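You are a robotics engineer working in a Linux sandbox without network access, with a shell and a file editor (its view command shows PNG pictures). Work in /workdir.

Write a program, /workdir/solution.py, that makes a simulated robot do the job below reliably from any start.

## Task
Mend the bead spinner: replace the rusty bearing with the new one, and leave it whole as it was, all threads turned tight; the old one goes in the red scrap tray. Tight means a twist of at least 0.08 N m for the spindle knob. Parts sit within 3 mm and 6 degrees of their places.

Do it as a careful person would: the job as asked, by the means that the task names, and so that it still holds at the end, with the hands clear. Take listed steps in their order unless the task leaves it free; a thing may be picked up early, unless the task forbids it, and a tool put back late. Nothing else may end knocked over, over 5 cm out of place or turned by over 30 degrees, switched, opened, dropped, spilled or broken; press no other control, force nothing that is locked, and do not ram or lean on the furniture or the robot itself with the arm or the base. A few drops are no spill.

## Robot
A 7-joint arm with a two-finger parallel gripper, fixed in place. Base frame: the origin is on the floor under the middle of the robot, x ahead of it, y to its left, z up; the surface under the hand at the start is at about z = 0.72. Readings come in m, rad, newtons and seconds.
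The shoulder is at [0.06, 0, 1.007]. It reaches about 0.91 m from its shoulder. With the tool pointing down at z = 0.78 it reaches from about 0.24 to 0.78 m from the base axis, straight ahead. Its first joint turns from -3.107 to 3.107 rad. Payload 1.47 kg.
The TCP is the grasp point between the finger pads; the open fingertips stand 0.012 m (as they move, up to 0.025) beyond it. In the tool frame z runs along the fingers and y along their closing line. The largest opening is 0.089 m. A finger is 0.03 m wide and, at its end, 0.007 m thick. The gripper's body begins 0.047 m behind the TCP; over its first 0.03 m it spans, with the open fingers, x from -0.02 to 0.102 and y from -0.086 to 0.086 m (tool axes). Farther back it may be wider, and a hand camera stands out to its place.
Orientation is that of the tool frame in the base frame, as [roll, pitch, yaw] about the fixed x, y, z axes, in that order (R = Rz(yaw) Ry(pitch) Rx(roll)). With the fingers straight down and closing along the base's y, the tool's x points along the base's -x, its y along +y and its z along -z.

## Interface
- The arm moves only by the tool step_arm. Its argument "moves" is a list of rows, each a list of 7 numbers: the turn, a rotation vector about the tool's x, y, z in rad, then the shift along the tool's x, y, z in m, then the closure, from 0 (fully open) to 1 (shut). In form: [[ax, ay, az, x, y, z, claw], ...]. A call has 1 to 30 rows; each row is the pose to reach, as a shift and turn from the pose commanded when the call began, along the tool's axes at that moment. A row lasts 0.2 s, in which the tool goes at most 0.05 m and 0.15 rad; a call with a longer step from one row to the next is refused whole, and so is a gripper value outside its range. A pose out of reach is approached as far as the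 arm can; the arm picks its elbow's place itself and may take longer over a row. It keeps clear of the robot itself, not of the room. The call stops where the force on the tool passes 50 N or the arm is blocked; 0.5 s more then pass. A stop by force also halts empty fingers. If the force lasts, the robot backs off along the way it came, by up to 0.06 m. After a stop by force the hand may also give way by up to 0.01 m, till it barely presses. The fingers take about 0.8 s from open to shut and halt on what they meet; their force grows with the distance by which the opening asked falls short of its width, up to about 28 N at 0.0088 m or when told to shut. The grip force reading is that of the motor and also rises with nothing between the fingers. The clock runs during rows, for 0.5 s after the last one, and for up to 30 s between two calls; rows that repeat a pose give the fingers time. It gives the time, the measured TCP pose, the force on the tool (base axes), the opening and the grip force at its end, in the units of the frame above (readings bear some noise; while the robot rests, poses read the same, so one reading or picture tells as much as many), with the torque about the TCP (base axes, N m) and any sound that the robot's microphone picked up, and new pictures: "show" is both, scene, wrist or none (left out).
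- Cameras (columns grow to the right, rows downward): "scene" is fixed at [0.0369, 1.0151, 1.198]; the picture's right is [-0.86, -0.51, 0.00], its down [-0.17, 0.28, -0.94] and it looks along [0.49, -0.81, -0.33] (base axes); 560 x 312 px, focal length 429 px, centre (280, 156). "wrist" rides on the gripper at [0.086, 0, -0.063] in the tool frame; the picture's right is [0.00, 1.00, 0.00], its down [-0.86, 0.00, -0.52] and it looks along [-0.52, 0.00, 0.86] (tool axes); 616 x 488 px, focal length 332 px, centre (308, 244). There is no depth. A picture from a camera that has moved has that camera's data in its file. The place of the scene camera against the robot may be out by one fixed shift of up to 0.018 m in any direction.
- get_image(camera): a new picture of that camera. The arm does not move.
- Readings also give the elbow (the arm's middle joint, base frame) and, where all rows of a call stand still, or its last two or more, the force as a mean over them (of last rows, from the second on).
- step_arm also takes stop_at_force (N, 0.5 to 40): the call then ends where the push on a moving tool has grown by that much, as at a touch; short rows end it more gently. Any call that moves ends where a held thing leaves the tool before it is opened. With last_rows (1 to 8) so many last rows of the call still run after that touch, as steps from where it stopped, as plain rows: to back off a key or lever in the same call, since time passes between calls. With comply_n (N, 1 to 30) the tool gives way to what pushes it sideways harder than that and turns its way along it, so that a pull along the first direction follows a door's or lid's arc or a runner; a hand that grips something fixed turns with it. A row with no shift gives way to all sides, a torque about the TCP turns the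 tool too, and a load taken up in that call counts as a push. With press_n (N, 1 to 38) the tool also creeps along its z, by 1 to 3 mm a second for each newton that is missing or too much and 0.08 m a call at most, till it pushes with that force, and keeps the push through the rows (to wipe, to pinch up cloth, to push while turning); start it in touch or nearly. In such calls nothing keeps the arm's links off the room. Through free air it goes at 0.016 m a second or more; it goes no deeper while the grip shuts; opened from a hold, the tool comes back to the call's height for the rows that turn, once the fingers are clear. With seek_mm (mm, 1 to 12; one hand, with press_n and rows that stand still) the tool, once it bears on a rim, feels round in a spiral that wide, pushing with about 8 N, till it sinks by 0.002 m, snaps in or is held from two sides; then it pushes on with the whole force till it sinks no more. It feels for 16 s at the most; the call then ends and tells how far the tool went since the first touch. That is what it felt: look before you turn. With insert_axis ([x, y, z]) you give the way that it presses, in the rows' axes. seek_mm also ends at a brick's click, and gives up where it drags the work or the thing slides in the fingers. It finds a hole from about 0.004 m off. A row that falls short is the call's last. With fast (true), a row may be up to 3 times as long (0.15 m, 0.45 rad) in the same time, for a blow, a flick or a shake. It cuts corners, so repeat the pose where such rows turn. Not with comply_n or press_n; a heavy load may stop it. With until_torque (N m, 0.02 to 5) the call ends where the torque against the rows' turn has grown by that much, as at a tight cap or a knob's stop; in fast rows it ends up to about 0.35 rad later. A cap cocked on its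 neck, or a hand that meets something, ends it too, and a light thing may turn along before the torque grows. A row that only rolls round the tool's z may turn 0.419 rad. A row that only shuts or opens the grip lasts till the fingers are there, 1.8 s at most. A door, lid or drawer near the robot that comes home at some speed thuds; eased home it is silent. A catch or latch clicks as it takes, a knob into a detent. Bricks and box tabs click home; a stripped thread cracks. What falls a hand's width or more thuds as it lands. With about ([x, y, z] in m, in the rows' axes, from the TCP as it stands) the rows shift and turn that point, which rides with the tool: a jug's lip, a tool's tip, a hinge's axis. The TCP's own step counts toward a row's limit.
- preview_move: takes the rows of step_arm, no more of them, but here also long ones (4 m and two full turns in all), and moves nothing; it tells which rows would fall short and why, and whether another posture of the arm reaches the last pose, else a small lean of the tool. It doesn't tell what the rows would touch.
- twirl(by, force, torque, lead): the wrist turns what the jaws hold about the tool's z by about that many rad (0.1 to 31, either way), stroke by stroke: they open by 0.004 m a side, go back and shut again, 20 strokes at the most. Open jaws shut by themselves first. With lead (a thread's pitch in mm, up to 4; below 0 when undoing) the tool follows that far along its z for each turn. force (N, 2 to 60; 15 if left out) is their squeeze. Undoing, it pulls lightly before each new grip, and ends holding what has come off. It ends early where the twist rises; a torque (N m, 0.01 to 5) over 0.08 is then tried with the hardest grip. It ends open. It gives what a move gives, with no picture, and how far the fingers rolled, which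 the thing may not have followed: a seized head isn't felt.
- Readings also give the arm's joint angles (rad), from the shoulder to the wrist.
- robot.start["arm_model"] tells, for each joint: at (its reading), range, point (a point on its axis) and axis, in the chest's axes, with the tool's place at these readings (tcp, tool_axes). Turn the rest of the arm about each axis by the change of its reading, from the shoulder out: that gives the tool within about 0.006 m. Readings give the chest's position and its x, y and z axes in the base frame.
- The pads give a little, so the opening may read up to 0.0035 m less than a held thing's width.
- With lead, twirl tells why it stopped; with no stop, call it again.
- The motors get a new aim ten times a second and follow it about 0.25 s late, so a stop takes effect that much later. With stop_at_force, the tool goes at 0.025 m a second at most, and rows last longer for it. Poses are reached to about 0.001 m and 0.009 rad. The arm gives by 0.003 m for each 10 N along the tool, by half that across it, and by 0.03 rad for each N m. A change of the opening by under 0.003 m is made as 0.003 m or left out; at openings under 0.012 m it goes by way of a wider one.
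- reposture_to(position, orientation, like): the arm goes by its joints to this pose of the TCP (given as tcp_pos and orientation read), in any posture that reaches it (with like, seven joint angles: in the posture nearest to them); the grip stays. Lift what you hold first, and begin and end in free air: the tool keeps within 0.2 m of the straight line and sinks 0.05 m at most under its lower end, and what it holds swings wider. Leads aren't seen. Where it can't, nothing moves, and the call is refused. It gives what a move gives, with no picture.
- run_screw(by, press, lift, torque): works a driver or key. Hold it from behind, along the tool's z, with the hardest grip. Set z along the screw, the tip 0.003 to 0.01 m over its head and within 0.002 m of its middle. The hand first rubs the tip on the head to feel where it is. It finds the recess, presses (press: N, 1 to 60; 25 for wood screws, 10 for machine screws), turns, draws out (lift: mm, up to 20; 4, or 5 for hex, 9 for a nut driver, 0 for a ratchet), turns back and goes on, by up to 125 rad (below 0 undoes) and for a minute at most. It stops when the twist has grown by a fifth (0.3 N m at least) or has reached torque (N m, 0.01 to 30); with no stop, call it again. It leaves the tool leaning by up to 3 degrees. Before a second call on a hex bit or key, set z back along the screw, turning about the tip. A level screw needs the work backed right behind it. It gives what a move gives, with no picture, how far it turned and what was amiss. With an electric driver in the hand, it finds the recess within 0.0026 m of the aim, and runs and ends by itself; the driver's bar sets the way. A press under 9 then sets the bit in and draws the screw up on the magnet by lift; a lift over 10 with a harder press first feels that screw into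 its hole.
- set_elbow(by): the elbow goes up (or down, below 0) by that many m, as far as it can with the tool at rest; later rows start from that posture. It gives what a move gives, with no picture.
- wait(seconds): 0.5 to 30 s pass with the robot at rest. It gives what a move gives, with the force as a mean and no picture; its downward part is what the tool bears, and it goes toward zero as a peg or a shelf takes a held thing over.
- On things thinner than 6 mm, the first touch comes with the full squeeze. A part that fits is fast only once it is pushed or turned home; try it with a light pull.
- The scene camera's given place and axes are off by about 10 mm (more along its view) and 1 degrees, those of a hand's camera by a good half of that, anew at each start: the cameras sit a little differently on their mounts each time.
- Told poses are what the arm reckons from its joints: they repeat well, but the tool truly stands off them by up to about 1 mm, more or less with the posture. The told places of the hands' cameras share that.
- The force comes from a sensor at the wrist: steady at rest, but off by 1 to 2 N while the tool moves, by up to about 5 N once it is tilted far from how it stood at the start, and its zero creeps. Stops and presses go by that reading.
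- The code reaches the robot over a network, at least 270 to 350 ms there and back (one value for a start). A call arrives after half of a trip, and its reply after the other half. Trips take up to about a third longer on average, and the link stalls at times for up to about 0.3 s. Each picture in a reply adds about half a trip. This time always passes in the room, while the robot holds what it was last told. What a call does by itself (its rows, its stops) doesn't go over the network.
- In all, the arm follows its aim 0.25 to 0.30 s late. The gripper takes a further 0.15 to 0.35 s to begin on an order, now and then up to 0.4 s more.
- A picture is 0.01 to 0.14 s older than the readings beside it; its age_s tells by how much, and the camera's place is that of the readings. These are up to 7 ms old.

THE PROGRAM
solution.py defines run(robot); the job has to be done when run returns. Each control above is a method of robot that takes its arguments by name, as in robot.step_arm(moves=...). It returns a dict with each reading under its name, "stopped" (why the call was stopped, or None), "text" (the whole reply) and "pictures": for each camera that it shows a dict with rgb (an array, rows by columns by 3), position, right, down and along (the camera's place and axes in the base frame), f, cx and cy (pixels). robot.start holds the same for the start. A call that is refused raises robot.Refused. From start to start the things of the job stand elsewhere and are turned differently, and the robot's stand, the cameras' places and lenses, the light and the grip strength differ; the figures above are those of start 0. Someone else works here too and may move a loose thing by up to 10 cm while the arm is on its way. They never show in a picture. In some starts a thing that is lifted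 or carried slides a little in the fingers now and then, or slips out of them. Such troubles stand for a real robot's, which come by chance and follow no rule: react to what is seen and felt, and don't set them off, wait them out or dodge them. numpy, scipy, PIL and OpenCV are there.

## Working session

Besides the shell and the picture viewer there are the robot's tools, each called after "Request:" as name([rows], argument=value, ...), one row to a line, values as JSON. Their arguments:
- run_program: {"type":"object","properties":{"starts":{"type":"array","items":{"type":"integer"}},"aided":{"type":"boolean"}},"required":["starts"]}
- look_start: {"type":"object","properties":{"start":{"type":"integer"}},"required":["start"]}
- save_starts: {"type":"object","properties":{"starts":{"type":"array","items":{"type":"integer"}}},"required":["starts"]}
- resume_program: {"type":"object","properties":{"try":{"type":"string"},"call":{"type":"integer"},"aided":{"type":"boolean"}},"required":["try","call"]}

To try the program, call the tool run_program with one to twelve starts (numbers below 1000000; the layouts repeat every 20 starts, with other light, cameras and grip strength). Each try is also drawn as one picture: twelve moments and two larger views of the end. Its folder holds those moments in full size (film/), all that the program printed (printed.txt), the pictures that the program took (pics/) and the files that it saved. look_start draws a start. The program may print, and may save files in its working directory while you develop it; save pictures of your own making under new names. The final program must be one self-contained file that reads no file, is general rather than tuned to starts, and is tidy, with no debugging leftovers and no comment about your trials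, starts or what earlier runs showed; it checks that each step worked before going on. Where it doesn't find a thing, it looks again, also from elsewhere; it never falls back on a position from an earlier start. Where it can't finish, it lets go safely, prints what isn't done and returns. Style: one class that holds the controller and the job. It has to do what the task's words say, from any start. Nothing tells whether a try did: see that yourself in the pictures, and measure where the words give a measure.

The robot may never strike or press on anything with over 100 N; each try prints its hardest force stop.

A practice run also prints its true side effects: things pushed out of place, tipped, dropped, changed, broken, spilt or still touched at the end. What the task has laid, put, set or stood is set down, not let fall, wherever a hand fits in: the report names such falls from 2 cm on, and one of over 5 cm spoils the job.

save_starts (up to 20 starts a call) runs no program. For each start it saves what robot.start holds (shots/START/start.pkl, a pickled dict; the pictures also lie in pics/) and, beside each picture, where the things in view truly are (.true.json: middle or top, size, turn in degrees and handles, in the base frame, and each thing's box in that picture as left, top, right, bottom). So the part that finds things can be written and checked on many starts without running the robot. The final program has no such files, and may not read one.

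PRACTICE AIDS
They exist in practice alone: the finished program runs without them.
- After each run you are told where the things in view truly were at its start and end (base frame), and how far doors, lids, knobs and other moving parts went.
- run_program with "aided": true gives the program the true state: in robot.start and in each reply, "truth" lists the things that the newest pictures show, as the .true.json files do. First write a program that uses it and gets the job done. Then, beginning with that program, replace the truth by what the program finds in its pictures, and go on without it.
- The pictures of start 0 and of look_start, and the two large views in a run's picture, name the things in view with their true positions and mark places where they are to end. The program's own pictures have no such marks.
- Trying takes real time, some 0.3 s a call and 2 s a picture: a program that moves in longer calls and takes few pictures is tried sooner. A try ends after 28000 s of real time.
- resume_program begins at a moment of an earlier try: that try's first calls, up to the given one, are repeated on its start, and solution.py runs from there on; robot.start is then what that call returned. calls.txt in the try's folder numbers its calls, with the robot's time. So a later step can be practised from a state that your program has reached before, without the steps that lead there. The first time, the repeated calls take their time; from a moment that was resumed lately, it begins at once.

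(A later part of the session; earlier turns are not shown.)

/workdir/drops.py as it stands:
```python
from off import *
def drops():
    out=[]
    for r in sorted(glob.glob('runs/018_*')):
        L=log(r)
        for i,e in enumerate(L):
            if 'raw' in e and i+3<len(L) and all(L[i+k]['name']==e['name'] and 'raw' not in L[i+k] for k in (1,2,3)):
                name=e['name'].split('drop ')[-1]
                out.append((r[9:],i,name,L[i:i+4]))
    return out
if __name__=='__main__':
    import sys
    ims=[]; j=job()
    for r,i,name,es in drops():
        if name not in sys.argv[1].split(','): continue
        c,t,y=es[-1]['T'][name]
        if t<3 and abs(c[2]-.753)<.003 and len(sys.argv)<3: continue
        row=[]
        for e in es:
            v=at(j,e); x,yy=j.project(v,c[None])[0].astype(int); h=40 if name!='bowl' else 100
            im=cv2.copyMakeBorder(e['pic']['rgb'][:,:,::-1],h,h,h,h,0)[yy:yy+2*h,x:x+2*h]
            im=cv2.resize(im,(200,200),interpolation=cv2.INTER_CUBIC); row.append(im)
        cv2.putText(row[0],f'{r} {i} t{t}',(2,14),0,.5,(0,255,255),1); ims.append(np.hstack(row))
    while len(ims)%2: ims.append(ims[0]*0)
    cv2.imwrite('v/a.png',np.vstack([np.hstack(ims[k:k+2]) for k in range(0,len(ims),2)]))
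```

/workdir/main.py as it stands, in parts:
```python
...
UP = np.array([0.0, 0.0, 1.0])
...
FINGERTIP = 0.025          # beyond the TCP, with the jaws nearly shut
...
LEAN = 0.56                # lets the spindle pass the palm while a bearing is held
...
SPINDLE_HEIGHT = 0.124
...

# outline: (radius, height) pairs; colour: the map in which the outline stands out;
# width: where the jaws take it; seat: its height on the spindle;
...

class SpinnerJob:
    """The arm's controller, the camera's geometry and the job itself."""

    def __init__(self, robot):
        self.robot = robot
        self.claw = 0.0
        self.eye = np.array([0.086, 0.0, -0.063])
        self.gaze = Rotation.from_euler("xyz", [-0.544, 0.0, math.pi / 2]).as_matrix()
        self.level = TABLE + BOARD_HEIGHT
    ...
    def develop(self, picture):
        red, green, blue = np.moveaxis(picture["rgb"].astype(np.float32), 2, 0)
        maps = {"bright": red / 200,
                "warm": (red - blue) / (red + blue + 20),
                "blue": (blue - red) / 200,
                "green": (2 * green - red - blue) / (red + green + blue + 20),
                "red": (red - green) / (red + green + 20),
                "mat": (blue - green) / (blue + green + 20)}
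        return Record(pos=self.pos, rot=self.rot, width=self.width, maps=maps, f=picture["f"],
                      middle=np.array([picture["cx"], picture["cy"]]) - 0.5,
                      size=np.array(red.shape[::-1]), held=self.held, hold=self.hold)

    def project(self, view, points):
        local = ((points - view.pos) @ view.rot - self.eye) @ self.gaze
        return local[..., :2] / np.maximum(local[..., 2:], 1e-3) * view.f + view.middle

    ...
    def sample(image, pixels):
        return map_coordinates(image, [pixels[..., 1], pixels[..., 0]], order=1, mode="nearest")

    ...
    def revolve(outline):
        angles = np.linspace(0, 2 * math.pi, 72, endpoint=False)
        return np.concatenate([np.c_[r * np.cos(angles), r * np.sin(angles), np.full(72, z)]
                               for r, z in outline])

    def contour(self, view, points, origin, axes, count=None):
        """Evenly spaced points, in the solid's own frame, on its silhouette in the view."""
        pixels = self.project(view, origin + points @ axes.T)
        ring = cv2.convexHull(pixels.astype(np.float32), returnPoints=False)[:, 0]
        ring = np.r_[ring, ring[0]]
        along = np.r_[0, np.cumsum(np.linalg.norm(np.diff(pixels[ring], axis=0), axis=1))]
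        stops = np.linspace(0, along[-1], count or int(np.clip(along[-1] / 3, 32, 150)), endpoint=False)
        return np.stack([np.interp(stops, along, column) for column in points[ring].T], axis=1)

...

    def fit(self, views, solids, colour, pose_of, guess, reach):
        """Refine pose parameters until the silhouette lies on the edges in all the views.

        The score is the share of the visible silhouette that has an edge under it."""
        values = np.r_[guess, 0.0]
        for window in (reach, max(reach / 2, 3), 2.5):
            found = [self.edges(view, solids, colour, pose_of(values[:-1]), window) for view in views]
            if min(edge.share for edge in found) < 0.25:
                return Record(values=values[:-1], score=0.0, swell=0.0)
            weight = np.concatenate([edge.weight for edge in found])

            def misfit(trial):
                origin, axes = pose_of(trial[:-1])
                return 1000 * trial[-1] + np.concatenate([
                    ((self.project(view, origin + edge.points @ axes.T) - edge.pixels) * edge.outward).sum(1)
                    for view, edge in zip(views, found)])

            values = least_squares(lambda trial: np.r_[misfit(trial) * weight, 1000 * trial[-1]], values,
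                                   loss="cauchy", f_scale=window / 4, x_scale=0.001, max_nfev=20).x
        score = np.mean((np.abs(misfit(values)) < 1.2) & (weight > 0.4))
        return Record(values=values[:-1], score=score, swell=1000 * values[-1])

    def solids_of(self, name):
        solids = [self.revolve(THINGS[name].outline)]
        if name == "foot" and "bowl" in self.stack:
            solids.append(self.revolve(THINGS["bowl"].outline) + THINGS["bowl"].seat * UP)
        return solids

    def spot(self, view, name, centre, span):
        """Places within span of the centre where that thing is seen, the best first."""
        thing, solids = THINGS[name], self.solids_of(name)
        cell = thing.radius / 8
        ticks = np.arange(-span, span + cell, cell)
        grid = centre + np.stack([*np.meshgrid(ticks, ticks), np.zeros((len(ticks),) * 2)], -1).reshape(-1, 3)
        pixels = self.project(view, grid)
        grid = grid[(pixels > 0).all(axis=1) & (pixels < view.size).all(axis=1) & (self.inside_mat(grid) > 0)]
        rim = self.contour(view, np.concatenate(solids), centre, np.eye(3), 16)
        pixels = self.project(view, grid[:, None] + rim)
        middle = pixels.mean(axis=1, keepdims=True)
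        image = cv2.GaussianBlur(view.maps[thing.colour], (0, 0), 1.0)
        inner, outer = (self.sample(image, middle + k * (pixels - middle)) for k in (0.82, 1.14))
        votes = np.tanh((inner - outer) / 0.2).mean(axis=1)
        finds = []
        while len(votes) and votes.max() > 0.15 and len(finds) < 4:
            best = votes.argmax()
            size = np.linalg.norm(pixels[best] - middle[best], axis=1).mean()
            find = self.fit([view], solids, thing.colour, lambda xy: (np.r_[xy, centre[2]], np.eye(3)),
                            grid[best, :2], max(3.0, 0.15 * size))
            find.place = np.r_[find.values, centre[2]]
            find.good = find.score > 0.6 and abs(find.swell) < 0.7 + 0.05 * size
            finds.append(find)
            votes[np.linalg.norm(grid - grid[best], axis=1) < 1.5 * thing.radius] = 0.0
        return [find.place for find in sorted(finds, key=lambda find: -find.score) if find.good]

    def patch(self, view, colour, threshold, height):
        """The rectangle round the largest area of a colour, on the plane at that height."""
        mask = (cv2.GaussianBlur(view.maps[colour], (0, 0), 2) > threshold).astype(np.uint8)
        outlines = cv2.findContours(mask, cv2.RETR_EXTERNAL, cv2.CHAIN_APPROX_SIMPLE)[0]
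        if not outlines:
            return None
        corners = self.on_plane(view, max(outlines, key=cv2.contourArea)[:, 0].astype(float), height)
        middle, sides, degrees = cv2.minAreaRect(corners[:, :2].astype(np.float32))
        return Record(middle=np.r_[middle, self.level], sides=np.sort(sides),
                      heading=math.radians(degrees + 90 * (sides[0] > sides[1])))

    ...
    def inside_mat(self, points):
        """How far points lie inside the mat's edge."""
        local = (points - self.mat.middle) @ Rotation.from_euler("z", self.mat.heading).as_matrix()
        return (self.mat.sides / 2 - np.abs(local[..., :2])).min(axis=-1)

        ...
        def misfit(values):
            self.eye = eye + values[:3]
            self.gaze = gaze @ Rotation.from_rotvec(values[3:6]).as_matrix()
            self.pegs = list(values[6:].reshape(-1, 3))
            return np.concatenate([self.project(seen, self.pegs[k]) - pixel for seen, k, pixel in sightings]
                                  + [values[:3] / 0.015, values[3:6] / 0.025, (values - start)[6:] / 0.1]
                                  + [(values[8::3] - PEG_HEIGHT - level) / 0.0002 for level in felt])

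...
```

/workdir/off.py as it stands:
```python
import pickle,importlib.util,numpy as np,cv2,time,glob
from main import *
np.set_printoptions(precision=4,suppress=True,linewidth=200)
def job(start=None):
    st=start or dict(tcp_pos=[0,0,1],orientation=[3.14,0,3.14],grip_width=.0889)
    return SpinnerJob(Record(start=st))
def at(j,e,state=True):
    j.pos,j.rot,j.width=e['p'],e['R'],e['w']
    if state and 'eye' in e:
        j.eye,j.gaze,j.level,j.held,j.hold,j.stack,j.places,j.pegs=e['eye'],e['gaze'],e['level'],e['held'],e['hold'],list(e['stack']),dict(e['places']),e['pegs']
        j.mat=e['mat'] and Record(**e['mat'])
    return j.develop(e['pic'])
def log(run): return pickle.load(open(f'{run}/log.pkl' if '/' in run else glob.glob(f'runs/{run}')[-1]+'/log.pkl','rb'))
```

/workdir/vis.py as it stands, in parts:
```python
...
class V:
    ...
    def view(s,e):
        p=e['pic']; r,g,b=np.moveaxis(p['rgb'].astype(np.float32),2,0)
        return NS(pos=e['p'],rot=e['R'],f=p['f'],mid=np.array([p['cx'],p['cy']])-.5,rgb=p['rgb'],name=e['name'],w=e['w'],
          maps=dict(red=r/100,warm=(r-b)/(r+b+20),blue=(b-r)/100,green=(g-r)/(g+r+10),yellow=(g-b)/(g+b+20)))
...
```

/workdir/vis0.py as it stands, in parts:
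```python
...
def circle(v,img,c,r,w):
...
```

```bash
cd /workdir && ls runs/016_start1; tail -60 runs/016_start1/printed.txt | cut -c1-190; grep -h -A2 "left the tool" runs/01[4-7]_*/printed.txt runs/017_*/full.txt | cut -c1-170 | head -40
```

```text
calls.txt
film
film.png
log.pkl
pics
printed.txt
solution.py
 372.8 #104   !! HOLD old bearing true-believed [-1.5 -0.1  0.7] tilt 23 z 0.894 w 0.0276
 374.1 #106   pic 15 detect tray 0.01 [0.4466 0.3635 0.744 ] err [ 1.6 -0.5 -0. ] cpu 0.1 q [ 0.4  0.3  0.5  1.9 -0.3  1.1 -1.2]
 377.9 #108   !! HOLD old bearing true-believed [ 0.9  0.4 -0.3] tilt 1 z 0.894 w 0.0276
 384.4 #111   stop stopped in row 5: the force on the tool changed by as much as was aske z 0.7766 F [-0.7, 0.6, 0.5]
 392.9 #117   pic 16 detect tray 0.01 [0.4464 0.3651 0.744 ] err [ 1.4  1.1 -0. ] cpu 0.0 q [ 0.4  0.3  0.5  1.9 -0.3  1.1 -1.2]
 392.9 #117  > pick_up new bearing
 399.7 #121   pic 17 detect new bearing 0.01 [0.3043 0.3031 0.744 ] err [-0.7 -0.9 -3.5] cpu 0.0 q [ 0.4 -0.3  0.4  2.7  0.8  0.5 -1.5]
 407.1 #125   pic 18 detect new bearing 0.01 [0.3089 0.3004 0.744 ] err [ 3.9 -3.6 -3.5] cpu 0.0 q [ 0.2  0.2  1.   2.4 -0.8  1.  -0.7]
 407.1 #125   > rest_height new bearing
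 407.1 #125   < rest_height new bearing (np.True_, np.float64(0.7479992883083428)) w 0.0456 T [0.02, -0.04, -0.02]
 407.1 #125   pic 18 detect new bearing 0.012 [0.3047 0.3039 0.748 ] err [-0.3 -0.1  0.5] cpu 0.0 q [ 0.2  0.2  1.   2.4 -0.8  1.  -0.7]
 407.1 #125   > clamp new bearing
 417.9 #130   HOLD new bearing true-believed [-0.9  0.3  0.1] tilt 0 z 0.766 w 0.0276
 417.9 #130  > thread_on new bearing
 424.3 #134   pic 19 detect foot 0.01 [0.4348 0.164  0.744 ] err [-0.2 -0.  -0. ] cpu 0.0 q [-0.1 -0.   0.8  2.3 -0.6  1.1 -1. ]
 435.5 #138   stop stopped in row 6: the force on the tool changed by as much as was aske z 0.8016 F [-0.6, 0.1, 0.6]
 439.7 #140  > pick_up bowl
 444.0 #143   pic 20 detect bowl 0.01 [0.4148 0.0198 0.744 ] err [-0.2  0.8 -0. ] cpu 0.0 q [-0.2 -0.2  0.2  2.6  0.1  0.7 -1.6]
 444.0 #143   > clamp bowl
 454.6 #148   HOLD bowl true-believed [-0.8 -0.1 -0.4] tilt 0 z 0.778 w 0.022
 454.6 #148  > thread_on bowl
 459.1 #151   pic 21 detect foot 0.01 [0.4345 0.1647 0.744 ] err [-0.5  0.7 -0. ] cpu 0.0 q [-0.1 -0.2  0.5  2.3  0.1  1.  -1.2]
 470.0 #155   stop stopped in row 6: the force on the tool changed by as much as was aske z 0.8331 F [-0.2, 0.3, 0.4]
 474.1 #157  > pick_up sleeve
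 479.2 #160   pic 22 detect sleeve 0.01 [ 0.4649 -0.0767  0.744 ] err [-0.1  0.3 -0. ] cpu 0.0 q [-0.3  0.   0.1  2.4 -0.   0.7 -1.8]
 479.2 #160   > clamp sleeve
 490.2 #165   HOLD sleeve true-believed [-0.5  0.5 -0.3] tilt 0 z 0.771 w 0.0156
 490.2 #165  > thread_on sleeve
 496.8 #169   pic 23 detect foot 0.01 [0.4347 0.1641 0.744 ] err [-0.3  0.1 -0. ] cpu 0.0 q [-0.1 -0.2  0.5  2.3  0.1  0.9 -1.2]
 502.6 #172   stop stopped in row 7: the force on the tool changed by as much as was aske z 0.8914 F [-1.1, -0.3, 0.4]
 506.2 #175   pic 24 detect foot 0.01 [0.4347 0.1646 0.744 ] err [-0.3  0.6 -0. ] cpu 0.0 q [-0.1 -0.2  0.5  2.3  0.1  1.  -1.2]
 511.6 #178   stop stopped in row 4: the force on the tool changed by as much as was aske z 0.902 F [-0.2, 0.3, 0.0]
 514.9 #181   pic 25 detect foot 0.01 [0.4349 0.1641 0.744 ] err [-0.1  0.1 -0. ] cpu 0.0 q [-0.1 -0.2  0.5  2.3  0.1  1.  -1.2]
 520.5 #184   stop stopped in row 7: the force on the tool changed by as much as was aske z 0.8926 F [-0.6, 0.5, 0.9]
 523.9 #187   pic 26 detect foot 0.01 [0.4346 0.1647 0.744 ] err [-0.4  0.7 -0. ] cpu 0.0 q [-0.1 -0.2  0.5  2.3  0.1  1.  -1.2]
 529.8 #190   stop stopped in row 6: the force on the tool changed by as much as was aske z 0.8925 F [-1.0, 0.2, 0.5]
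 533.2 #193   pic 27 detect foot 0.01 [0.4348 0.1646 0.744 ] err [-0.2  0.6 -0. ] cpu 0.0 q [-0.  -0.2  0.4  2.3  0.1  1.  -1.2]
 542.1 #197   stop stopped in row 6: the force on the tool changed by as much as was aske z 0.8625 F [2.2, -2.0, 0.5]
 545.5 #199  > pick_up knob
 550.5 #202   pic 28 detect knob 0.01 [ 0.3791 -0.0763  0.744 ] err [-0.9 -0.3  0.5] cpu 0.0 q [-0.2 -0.2 -0.   2.7 -0.   0.6 -1.8]
 550.5 #202   > clamp knob
 561.1 #207   HOLD knob true-believed [-0.1  0.2 -0.1] tilt 0 z 0.765 w 0.022
 561.1 #207  > screw_on knob
 561.1 #207   > thread_on knob
 567.8 #211    pic 29 detect foot 0.01 [0.4343 0.1647 0.744 ] err [-0.7  0.7 -0. ] cpu 0.0 q [ 0.  -0.1  0.4  2.3  0.1  0.9 -1.2]
 573.9 #214    stop stopped in row 9: the force on the tool changed by as much as was aske z 0.8905 F [0.3, -0.6, 0.0]
 638.6 #215   !! HOLD knob true-believed [-0.2 -0.5  1.4] tilt 0 z 0.869 w 0.0328
 638.6 #215   rolled 20.246 z 0.8883 w 0.0328 T [-0.06, -0.02, -0.01]
 646.1 #220   pic 30 detect foot 0.01 [0.4348 0.1643 0.744 ] err [-0.2  0.3 -0. ] cpu 0.0 q [ 0.2 -0.1  0.2  2.3  0.   0.9 -1.2]
 646.1 #220   > clamp knob
 723.9 #225   HOLD knob true-believed [ 0.1  0.5 -0.6] tilt 0 z 0.867 w 0.0324
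 723.9 #225   stop the twist at the wrist rose to the torque asked for z 0.8847 F [0.2, 0.0, -0.1]
 723.9 #225   rolled 17.331 z 0.8847 w 0.0324 T [0.0, 0.01, -0.01]
 730.3 #230   pic 31 detect foot 0.01 [0.4344 0.1644 0.744 ] err [-0.6  0.4 -0. ] cpu 0.0 q [ 0.3 -0.1  0.1  2.3  0.   0.9 -1.2]
 730.3 #230   > clamp knob
 737.8 #234   > tighten
 738.8 #235    HOLD knob true-believed [-0.6  0.6 -0.5] tilt 0 z 0.867 w 0.022
 747.0 #242   < tighten True w 0.022 T [-0.05, -0.05, 0.18]
The spinner is mended.
 752.3 #246  END {'new bearing': ([0.435, 0.164, 0.779], 0, -118.0), 'bowl': ([0.435, 0.164, 0.806], 0, -90.0), 'sleeve': ([0.434, 0.164, 0.842], 0, -106.0), 'knob': ([0.435, 0.164, 0.867], 
 253.3 #53   stop stopped in row 1: the held thing left the tool; the commanded pose is  z 0.9135 F [-0.1, 0.0, -0.7]
 256.8 #55  < draw_off knob False w 0.032 T [0.02, -0.05, -0.01]
 256.8 #55  > draw_off knob
--
 454.8 #103   stop stopped in row 11: the held thing left the tool; the commanded pose is z 0.8772 F [2.3, 1.1, 0.1]
Stopped: the bowl sticks on the spindle. Not done: take the bowl off; put the rusty bearing in the tray; fit the new bearing; put the bowl back; put the sleeve back; scre
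 456.3 #104  !! HOLD bowl true-believed [ 1.4  2.  44.3] tilt 0 z 0.806 w 0.0316
--
 479.7 #164   stop stopped in row 6: the held thing left the tool; the commanded pose is  z 0.9001 F [-0.3, 0.1, 0.2]
 483.2 #167   pic 29 detect foot 0.01 [0.535  0.2146 0.7445] err [0.  0.6 0.5] cpu 0.0 q [-0.1  0.2  0.5  1.9 -0.1  1.1 -1. ]
 487.1 #169  < thread_on bowl False w 0.0319 T [-0.02, -0.09, -0.01]
--
 707.4 #291    stop stopped in row 7: the held thing left the tool; the commanded pose is  z 0.9168 F [-0.1, -1.1, 0.0]
 711.4 #294    pic 43 detect foot 0.01 [0.4795 0.3112 0.7447] err [0.5 1.2 0.7] cpu 0.0 q [ 0.5  0.2  0.1  1.9 -0.   1.  -0.9]
 715.4 #296   < thread_on knob False w 0.0318 T [0.16, -0.04, 0.02]
--
 780.0 #322 stop stopped in row 5: the held thing left the tool; the commanded pose is  z 0.8703 F [-0.6, 0.8, 0.3]
 780.0 #323 X knob fast [ 0. -0.  1.] [-8. 37. 99.] stopped in row 5:  ('LOST', (array([0.469, 0.017, 0.753]), 179, -119.0))
 792.7 #329 > pick_up sleeve
--
 991.3 #434 stop stopped in row 22: the held thing left the tool; the commanded pose is z 0.8865 F [-0.5, -0.6, -0.7]
 991.3 #435 X knob slow [-0.  1. -0.] [ -7. -59. 113.] stopped in row 22: ('LOST', (array([0.421, 0.067, 0.755]), 90, 97.0))
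1004.2 #441 > pick_up sleeve
--
 392.8 #126 stop stopped in row 6: the held thing left the tool; the commanded pose is  z 0.7854 F [-0.5, 0.1, 0.3]
 392.8 #126 < pick_up knob False w 0.0 T [-0.01, -0.08, -0.01]
 392.8 #126 X knob pick failed (array([ 0.482, -0.026,  0.752]), 0, -81.0)
--
 652.2 #247 stop stopped in row 4: the held thing left the tool; the commanded pose is  z 0.8566 F [-0.2, -1.2, -0.4]
 652.2 #248 X knob fast [ 0. -1.  1.] [ -1. -12.  86.] stopped in row 4:  ('LOST', (array([0.419, 0.074, 0.752]), 0, -57.0))
 665.4 #254 > pick_up sleeve
--
 871.4 #359 stop stopped in row 5: the held thing left the tool; the commanded pose is  z 0.8076 F [0.0, -1.5, -0.5]
 871.4 #360 X knob slow [-1. -0.  1.] [-1. -3. 38.] stopped in row 5:  ('LOST', (array([0.429, 0.074, 0.752]), 0, -55.0))
 885.1 #366 > pick_up sleeve
```

```bash
cd /workdir
cp main.py main_018.py
cat > maps.py <<'E'
from drops import *
import sys
def maps(e):
    r,g,b=np.moveaxis(e['pic']['rgb'].astype(np.float32),2,0)
    red=(r-g)/(r+g+20); warm=(r-b)/(r+b+20); yel=(g-b)/(g+b+20)
    return dict(gold=yel-np.abs(red-.07), rust=warm-3*np.maximum(red-.22,0), blue=(b-r)/200, sky=(b-g)/200)
ims=[]
D=drops()
sel=[(r,i,n,es) for r,i,n,es in D if (r,i) in [('start16',12),('start17',12),('start19',12),('start13',13)]]
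for r,i,n,es in sel:
    row=[]
    for e in es[:3]:
        row.append(cv2.cvtColor(np.clip((maps(e)['gold']+.3)*350,0,255).astype(np.uint8),cv2.COLOR_GRAY2BGR)[60:420,60:560])
    ims.append(np.hstack(row))
row=[]
for k in (0,5,9):
    e=[e for e in log('016_start%d'%k) if e['name'].startswith('discard')][-1]
    row.append(cv2.cvtColor(np.clip((maps(e)['rust']+.4)*300,0,255).astype(np.uint8),cv2.COLOR_GRAY2BGR)[60:420,60:560])
ims.append(np.hstack(row))
cv2.imwrite('v/a.png',np.vstack(ims))
E
python3 maps.py
```

```text
(no output)
```

View /workdir/v/a.png

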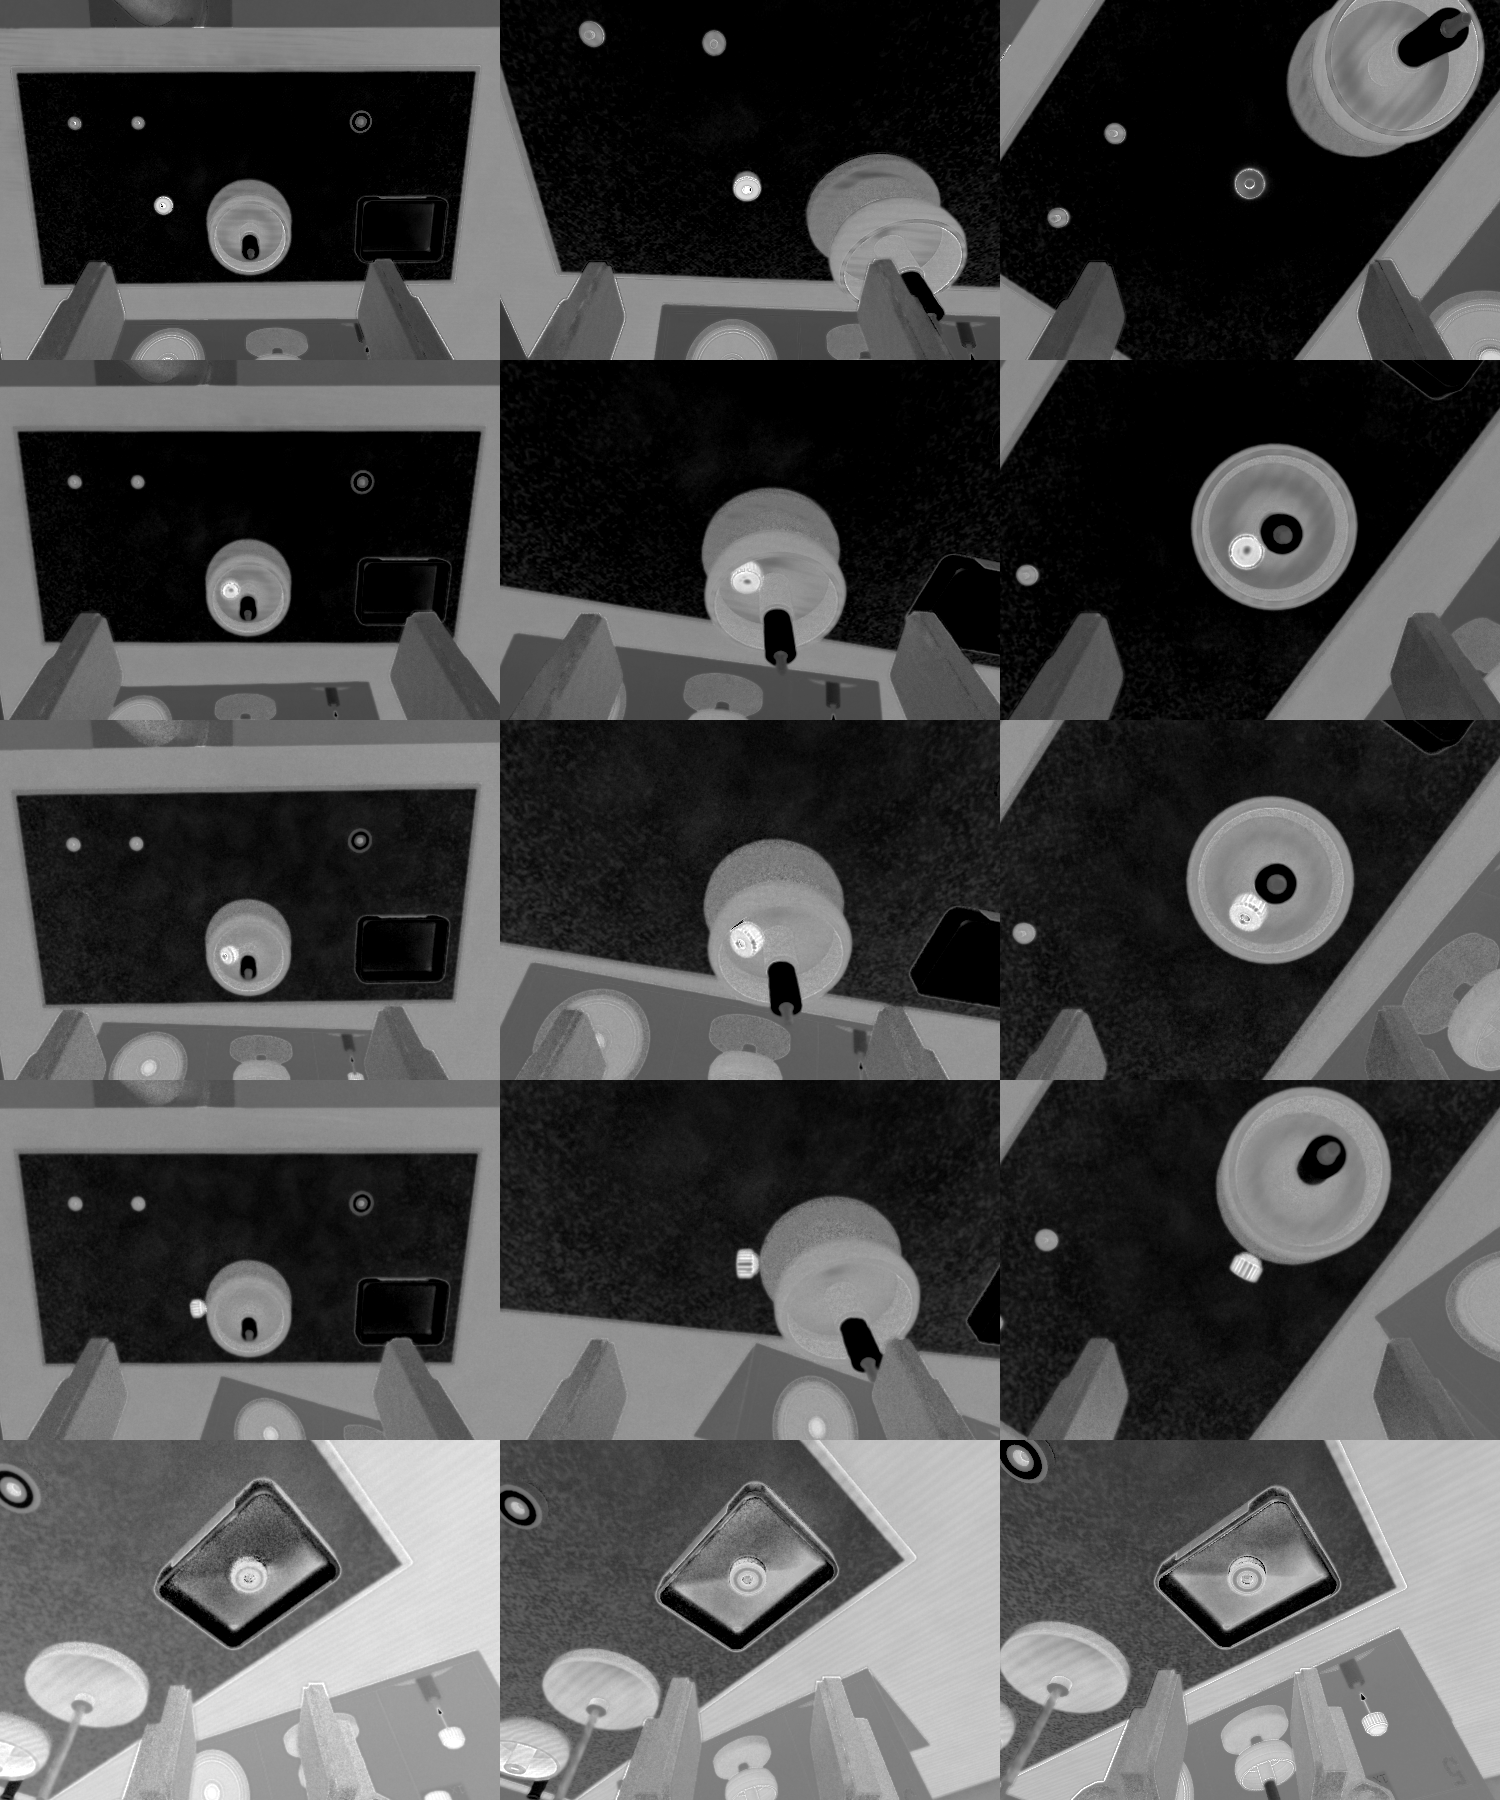

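```bash
cd /workdir && python3 - <<'E'
s=open('main.py').read()
def rep(a,b,n=1):
    global s
    assert s.count(a)==n,(a,s.count(a))
    s=s.replace(a,b)
def between(a,b,new):
    global s
    i=s.index(a); j=s.index(b,i)
    s=s[:i]+new+s[j:]

between('# outline: (radius','class SpinnerJob','''# Boxes round one half of the hand in the tool's axes; the fingers' y counts from the pad.
FINGER = [((-0.015, 0.0, -0.01), (0.015, 0.009, FINGERTIP)), ((-0.018, 0.0, -0.047), (0.018, 0.026, -0.01))]
PALM = [((-0.02, -0.1, -0.08), (0.11, 0.08, -0.047)), ((-0.05, -0.1, -0.3), (0.11, 0.05, -0.08))]

# outline: (radius, height) pairs of its silhouette; colour: the map in which that stands out;
# body: the same for its upper surface; width: where the jaws take it, at the height grip;
# hang: its underside from the TCP (towards the camera, down) at the hand's usual lean;
# seat: its height on the spindle; parking: its spot from the mat's middle (across, along).
BEARING = dict(body=[(0.0, 0.011), (0.014, 0.011), (0.014, 0.0)], radius=0.014, height=0.011,
               width=0.028, grip=0.0055, hang=(-0.003, 0.0277), lean=LEAN, two_sided=True,
               seat=0.03, parking=(-0.07, -0.05))
THINGS = {
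    "peg": Record(outline=[(0.0078, 0.0)], colour="bright", radius=0.008,
                  body=[(0.0, 0.006), (0.003, 0.006), (0.008, 0.0)]),
    "foot": Record(outline=[(0.0551, 0.0), (0.0559, 0.007), (0.0559, 0.014), (0.0547, 0.0152)],
                   colour="warm", radius=0.056,
                   body=[(0.0, SPINDLE_HEIGHT), (0.004, SPINDLE_HEIGHT), (0.004, 0.03), (0.008, 0.03),
                         (0.008, 0.016), (0.056, 0.016), (0.056, 0.0)]),
    "tray": Record(outline=[(0.01, 0.0), (0.01, 0.024)], corner=(0.0325, 0.045),
                   colour="red", radius=0.065, height=0.024),
    "knob": Record(outline=[(0.011, 0.0), (0.011, 0.012), (0.0075, 0.015), (0.003, 0.017)], colour="gold",
                   body=[(0.0, 0.017), (0.011, 0.014), (0.011, 0.0)], radius=0.011, height=0.017,
                   width=0.022, grip=0.006, hang=(0.0, 0.0265), lean=0.0, two_sided=False,
                   seat=0.114, parking=(-0.005, 0.24)),
    "sleeve": Record(outline=[(0.008, 0.0), (0.009, 0.001), (0.009, 0.029), (0.008, 0.03)], colour="green",
                     body=[(0.0, 0.03), (0.009, 0.03), (0.009, 0.0)], radius=0.009, height=0.03,
                     width=0.018, grip=0.015, hang=(0.0, 0.035), lean=0.0, two_sided=True,
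                     seat=0.083, parking=(0.08, 0.24)),
    "bowl": Record(outline=[(0.025, 0.0), (0.0406, 0.003), (0.0468, 0.012), (0.0485, 0.024), (0.0451, 0.031)],
                   colour="warm", radius=0.0485, height=0.042,
                   body=[(0.0, 0.042), (0.011, 0.042), (0.011, 0.005), (0.034, 0.006), (0.041, 0.016),
                         (0.042, 0.031), (0.0485, 0.03), (0.047, 0.01)],
                   width=0.022, grip=0.033, hang=(0.0, 0.048), lean=0.0, two_sided=False,
                   seat=0.041, parking=(0.03, 0.145)),
    "old bearing": Record(outline=[(0.014, 0.0), (0.014, 0.011)], colour="rust", **BEARING),
    "new bearing": Record(outline=[(0.0112, 0.011)], colour="blue", **BEARING),
}


''')
rep('''        maps = {"bright": red / 200,
                "warm": (red - blue) / (red + blue + 20),
                "blue": (blue - red) / 200,
                "green": (2 * green - red - blue) / (red + green + blue + 20),
                "red": (red - green) / (red + green + 20),
                "mat": (blue - green) / (blue + green + 20)}
''','''        maps = {"bright": red / 200,
                "warm": (red - blue) / (red + blue + 20),
                "blue": (blue - red) / 200,
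                "green": (2 * green - red - blue) / (red + green + blue + 20),
                "red": (red - green) / (red + green + 20),
                "mat": (blue - green) / (blue + green + 20)}
        maps["gold"] = -maps["mat"] - np.abs(maps["red"] - 0.07)
        maps["rust"] = maps["warm"] - 3 * np.maximum(maps["red"] - 0.22, 0.0)
''')
between('    def spot(self','    def patch(self','''    def votes(self, view, name, places, axes):
        """How well the thing's silhouette stands out in its colour at each of the places."""
        rim = self.contour(view, np.concatenate(self.solids_of(name)), places.mean(axis=0), axes, 16)
        pixels = self.project(view, places[:, None] + rim @ axes.T)
        middle = pixels.mean(axis=1, keepdims=True)
        image = cv2.GaussianBlur(view.maps[THINGS[name].colour], (0, 0), 1.0)
        inner, outer = (self.sample(image, middle + k * (pixels - middle)) for k in (0.82, 1.14))
        return np.tanh((inner - outer) / 0.2).mean(axis=1)

    def hints(self, view, name, centre, span):
        """Places within span of the centre where the colours suggest that thing, the best first."""
        radius = THINGS[name].radius
        grid = centre + self.square(span, radius / 8)
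        pixels = self.project(view, grid)
        free = (pixels > 0).all(axis=1) & (pixels < view.size).all(axis=1) & (self.inside_mat(grid) > -0.01)
        for other, place in self.places.items():
            if other != name and THINGS[other].radius < 2 * radius:
                free &= np.linalg.norm((grid - place)[:, :2], axis=1) > THINGS[other].radius
        grid, hints = grid[free], []
        votes = self.votes(view, name, grid, np.eye(3)) if len(grid) else np.zeros(1)
        while votes.max() > 0.15 and len(hints) < 5:
            hints.append(grid[votes.argmax()])
            votes[np.linalg.norm(grid - hints[-1], axis=1) < 1.5 * radius] = 0.0
        return hints

    def spot(self, view, name, centre, span):
        """Places within span of the centre where that thing is seen upright, the best first."""
        finds = []
        for hint in self.hints(view, name, centre, span):
            size = view.f * THINGS[name].radius / np.linalg.norm(hint - view.pos - view.rot @ self.eye)
            find = self.fit([view], name, self.solids_of(name), lambda xy: (np.r_[xy, centre[2]], np.eye(3)),
                            hint[:2], max(3.0, 0.15 * size))
            if find.score > 0.6 and abs(find.swell) < 0.7 + 0.05 * size:
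                finds.append(find)
        return [find.origin for find in sorted(finds, key=lambda find: -find.score)]

    def posture(self, views, name, sight):
        """Fit a part that may lie in any way to several views, near the points of a line of sight."""
        part, solid = THINGS[name], self.solids_of(name)[0]
        middles = (sight[:, None] + self.square(0.75 * part.radius, part.radius / 4)).reshape(-1, 3)
        guesses = []
        for tilt in np.radians((0, 30, 60, 90) if part.two_sided else (0, 30, 90, 130, 180)):
            for heading in np.linspace(0, 2 * math.pi, 1 + round(9 * math.sin(tilt)), endpoint=False):
                axes = Rotation.from_euler("yz", [tilt, heading]).as_matrix()
                origins = middles - axes[:, 2] * part.height / 2
                votes = sum(self.votes(view, name, origins, axes) for view in views)
                guesses.append((votes.max(), origins[votes.argmax()], axes))
        finds = []
        for _, origin, axes in sorted(guesses, key=lambda guess: -guess[0])[:12]:
            find = self.fit(views, name, [solid],
                            lambda v: (v[:3], axes @ Rotation.from_rotvec(np.r_[v[3:], 0] / part.radius).as_matrix()),
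                            np.r_[origin, 0.0, 0.0], 3 + 300 * part.radius)
            gap = (find.origin + self.surface(name) @ find.axes.T)[:, 2].min() - self.level
            find.merit = find.score - 0.1 * abs(find.swell) - 40 * min(abs(gap), 0.005 if gap > 0 else 1.0)
            finds.append(find)
        return max(finds, key=lambda find: find.merit)

''')
rep('def fit(self, views, solids, colour, pose_of, guess, reach):','def fit(self, views, name, solids, pose_of, guess, reach):')
rep('''        values = np.r_[guess, 0.0]
        for window''','''        values, colour, score = np.r_[guess, 0.0], THINGS[name].colour, 0.0
        for window''')
rep('''                return Record(values=values[:-1], score=0.0, swell=0.0)
''','''                break
''')
rep('''        score = np.mean((np.abs(misfit(values)) < 1.2) & (weight > 0.4))
        return Record(values=values[:-1], score=score, swell=1000 * values[-1])
''','''        else:
            score = np.mean((np.abs(misfit(values)) < 1.2) & (weight > 0.4))
        origin, axes = pose_of(values[:-1])
        return Record(origin=origin, axes=axes, score=score, swell=1000 * values[-1])
''')
rep('''    def contour(self''','''    def surface(self, name):
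        """Points all over a thing's body, in its own frame."""
        body = np.array(THINGS[name].body)
        along = np.r_[0, np.cumsum(np.linalg.norm(np.diff(body, axis=0), axis=1))]
        stops = np.union1d(along, np.arange(0, along[-1], 0.005))
        return self.revolve(zip(*(np.interp(stops, along, column) for column in body.T)))[::2]

    @staticmethod
    def square(span, cell):
        """A level grid of offsets."""
        ticks = np.arange(-span, span + cell / 2, cell)
        return np.stack(np.meshgrid(ticks, ticks, [0.0]), -1).reshape(-1, 3)

    def contour(self''')
open('main.py','w').write(s)
E
cat > t_post.py <<'E'
from drops import *
import sys
from multiprocessing import Pool
HALF = {'knob': .0085, 'sleeve': .015, 'bowl': .021, 'old bearing': .0055, 'new bearing': .0055}
D=drops()
def one(k):
    r,i,n,es=D[k]; j=job(); views=[at(j,e) for e in es]; c,t,y=es[-1]['T'][n]
    j.places.pop(n,None)
    for m,p in list(j.places.items()):
        if m in HALF and m in es[-1]['T']: j.places[m]=es[-1]['T'][m][0]
    t0=time.time()
    H=j.hints(views[0],n,j.mat.middle,.33)
    eye=views[0].pos+views[0].rot@j.eye
    pc=j.project(views[0],c[None])[0]
    d=[np.linalg.norm(j.project(views[0],(h+HALF[n]*UP)[None])[0]-pc) for h in H]
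    if not H or min(d)>(14 if n!='bowl' else 30): return f'{r} {i} {n} t{t} NOHINT {np.round(d)} {((c-j.places["foot"])*1000).round()}',None
    k=int(np.argmin(d)); mid=H[k]+HALF[n]*UP
    sight=mid+np.outer(np.arange(0,.125,THINGS[n].radius/4),(eye-mid)/(eye-mid)[2])
    f=j.posture(views[1:],n,sight); a=f.axes[:,2]; cc=f.origin+a*HALF[n]
    row=[]
    for e,v in zip(es,views):
        im=np.ascontiguousarray(e['pic']['rgb'][:,:,::-1]); h=40 if n!='bowl' else 100; x,yy=j.project(v,c[None])[0].astype(int)
        im=cv2.resize(cv2.copyMakeBorder(im,h,h,h,h,0)[yy:yy+2*h,x:x+2*h],(160,160),interpolation=cv2.INTER_CUBIC)
        rim=j.contour(v,j.solids_of(n)[0],f.origin,f.axes,30)
        for p in (j.project(v,f.origin+rim@f.axes.T)-[x-h,yy-h]+.5)*80/h: cv2.circle(im,tuple(int(q) for q in p),1,(0,0,255),-1)
        row.append(im)
    return f'{r} {i} {n} hint {k}/{len(H)} t{t} est {np.degrees(np.arccos(a[2])):.0f} err {((cc-c)*1000).round(1)} score {f.score:.2f} swell {f.swell:.1f} merit {f.merit:.2f} cpu {time.time()-t0:.1f}',np.hstack(row[1:])
if __name__=='__main__':
    ks=[k for k,d in enumerate(D) if d[2] in sys.argv[1].split(',')]
    with Pool(4) as p: R=p.map(one,ks)
    for t,_ in R: print(t)
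    ims=[im for _,im in R if im is not None]
    while len(ims)%3: ims.append(ims[0]*0)
    cv2.imwrite('v/a.png',np.vstack([np.hstack(ims[k:k+3]) for k in range(0,len(ims),3)]))
E
nproc; OMP_NUM_THREADS=1 python3 t_post.py knob,sleeve
```

```text
2
start13 13 knob hint 0/5 t180 est 164 err [ 1.5 -0.1  0.4] score 0.91 swell 0.1 merit 0.90 cpu 4.6
start13 18 sleeve hint 0/5 t71 est 110 err [ 0.3 -0.7 -0.2] score 0.89 swell -0.4 merit 0.65 cpu 5.4
start14 15 sleeve hint 1/5 t64 est 63 err [ 0.2 -0.2  0.6] score 0.88 swell -0.3 merit 0.65 cpu 5.5
start15 12 knob hint 0/5 t0 est 12 err [ 0.6 -0.3  1.1] score 0.88 swell -0.4 merit 0.77 cpu 4.0
start15 17 knob hint 0/5 t180 est 174 err [-0.3 -0.4  1.2] score 0.90 swell 0.1 merit 0.86 cpu 4.5
start15 22 sleeve hint 0/5 t90 est 94 err [-0.7 -0.3 -0. ] score 1.00 swell -0.1 merit 0.96 cpu 5.0
start16 12 knob hint 0/5 t0 est 152 err [ 0.7  1.8 -2.9] score 0.57 swell -1.5 merit 0.22 cpu 4.9
start16 17 sleeve hint 0/5 t90 est 90 err [0.7 0.1 1.3] score 0.96 swell -0.0 merit 0.93 cpu 5.1
start17 12 knob hint 0/5 t143 est 8 err [ 0.3 -0.8  2.8] score 0.63 swell -0.3 merit 0.40 cpu 3.8
start17 17 sleeve hint 1/5 t90 est 90 err [0.5 0.5 0.5] score 0.78 swell 0.1 merit 0.76 cpu 5.4
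start19 12 knob hint 0/5 t90 est 92 err [ 0.4 -0.3  0.6] score 0.64 swell 0.2 merit 0.61 cpu 4.0
start19 17 sleeve hint 0/5 t33 est 29 err [ 0.8 -0.6 -0.1] score 0.69 swell -0.6 merit 0.44 cpu 5.5
start2 12 knob hint 0/5 t180 est 170 err [0.5 0.2 1. ] score 0.91 swell 0.3 merit 0.87 cpu 3.9
start2 17 sleeve hint 1/5 t90 est 93 err [0.3 0.  1.4] score 0.85 swell 0.1 merit 0.83 cpu 5.3
start4 12 knob hint 0/5 t0 est 16 err [-1.1 -0.   2.8] score 0.82 swell -0.4 merit 0.75 cpu 4.0
start4 17 knob hint 0/5 t0 est 39 err [0.  1.4 2.1] score 0.91 swell -0.4 merit 0.72 cpu 4.0
start4 22 knob hint 0/5 t127 est 122 err [-0.1  0.8  0.6] score 0.93 swell -0.3 merit 0.82 cpu 4.6
start4 27 sleeve hint 0/5 t0 est 2 err [-0.3  0.6  0.7] score 0.66 swell -1.0 merit 0.36 cpu 5.0
start5 12 knob hint 0/5 t0 est 6 err [0.7 0.5 2.8] score 0.80 swell -0.1 merit 0.76 cpu 4.0
start5 19 sleeve hint 0/5 t90 est 92 err [ 0.3 -0.1  0.1] score 1.00 swell -0.1 merit 0.96 cpu 4.9
start8 12 knob hint 0/5 t0 est 37 err [0.8 1.3 1.9] score 0.93 swell -0.6 merit 0.73 cpu 3.8
start8 17 knob hint 0/5 t0 est 34 err [-1.9  0.7  1.1] score 0.91 swell -0.6 merit 0.68 cpu 4.3
start8 22 knob hint 0/5 t180 est 166 err [-1.3 -0.5  0.3] score 0.87 swell -0.0 merit 0.86 cpu 3.9
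start8 27 sleeve hint 0/5 t0 est 2 err [-0.4  0.4 -0.8] score 0.63 swell -0.6 merit 0.37 cpu 4.8
```

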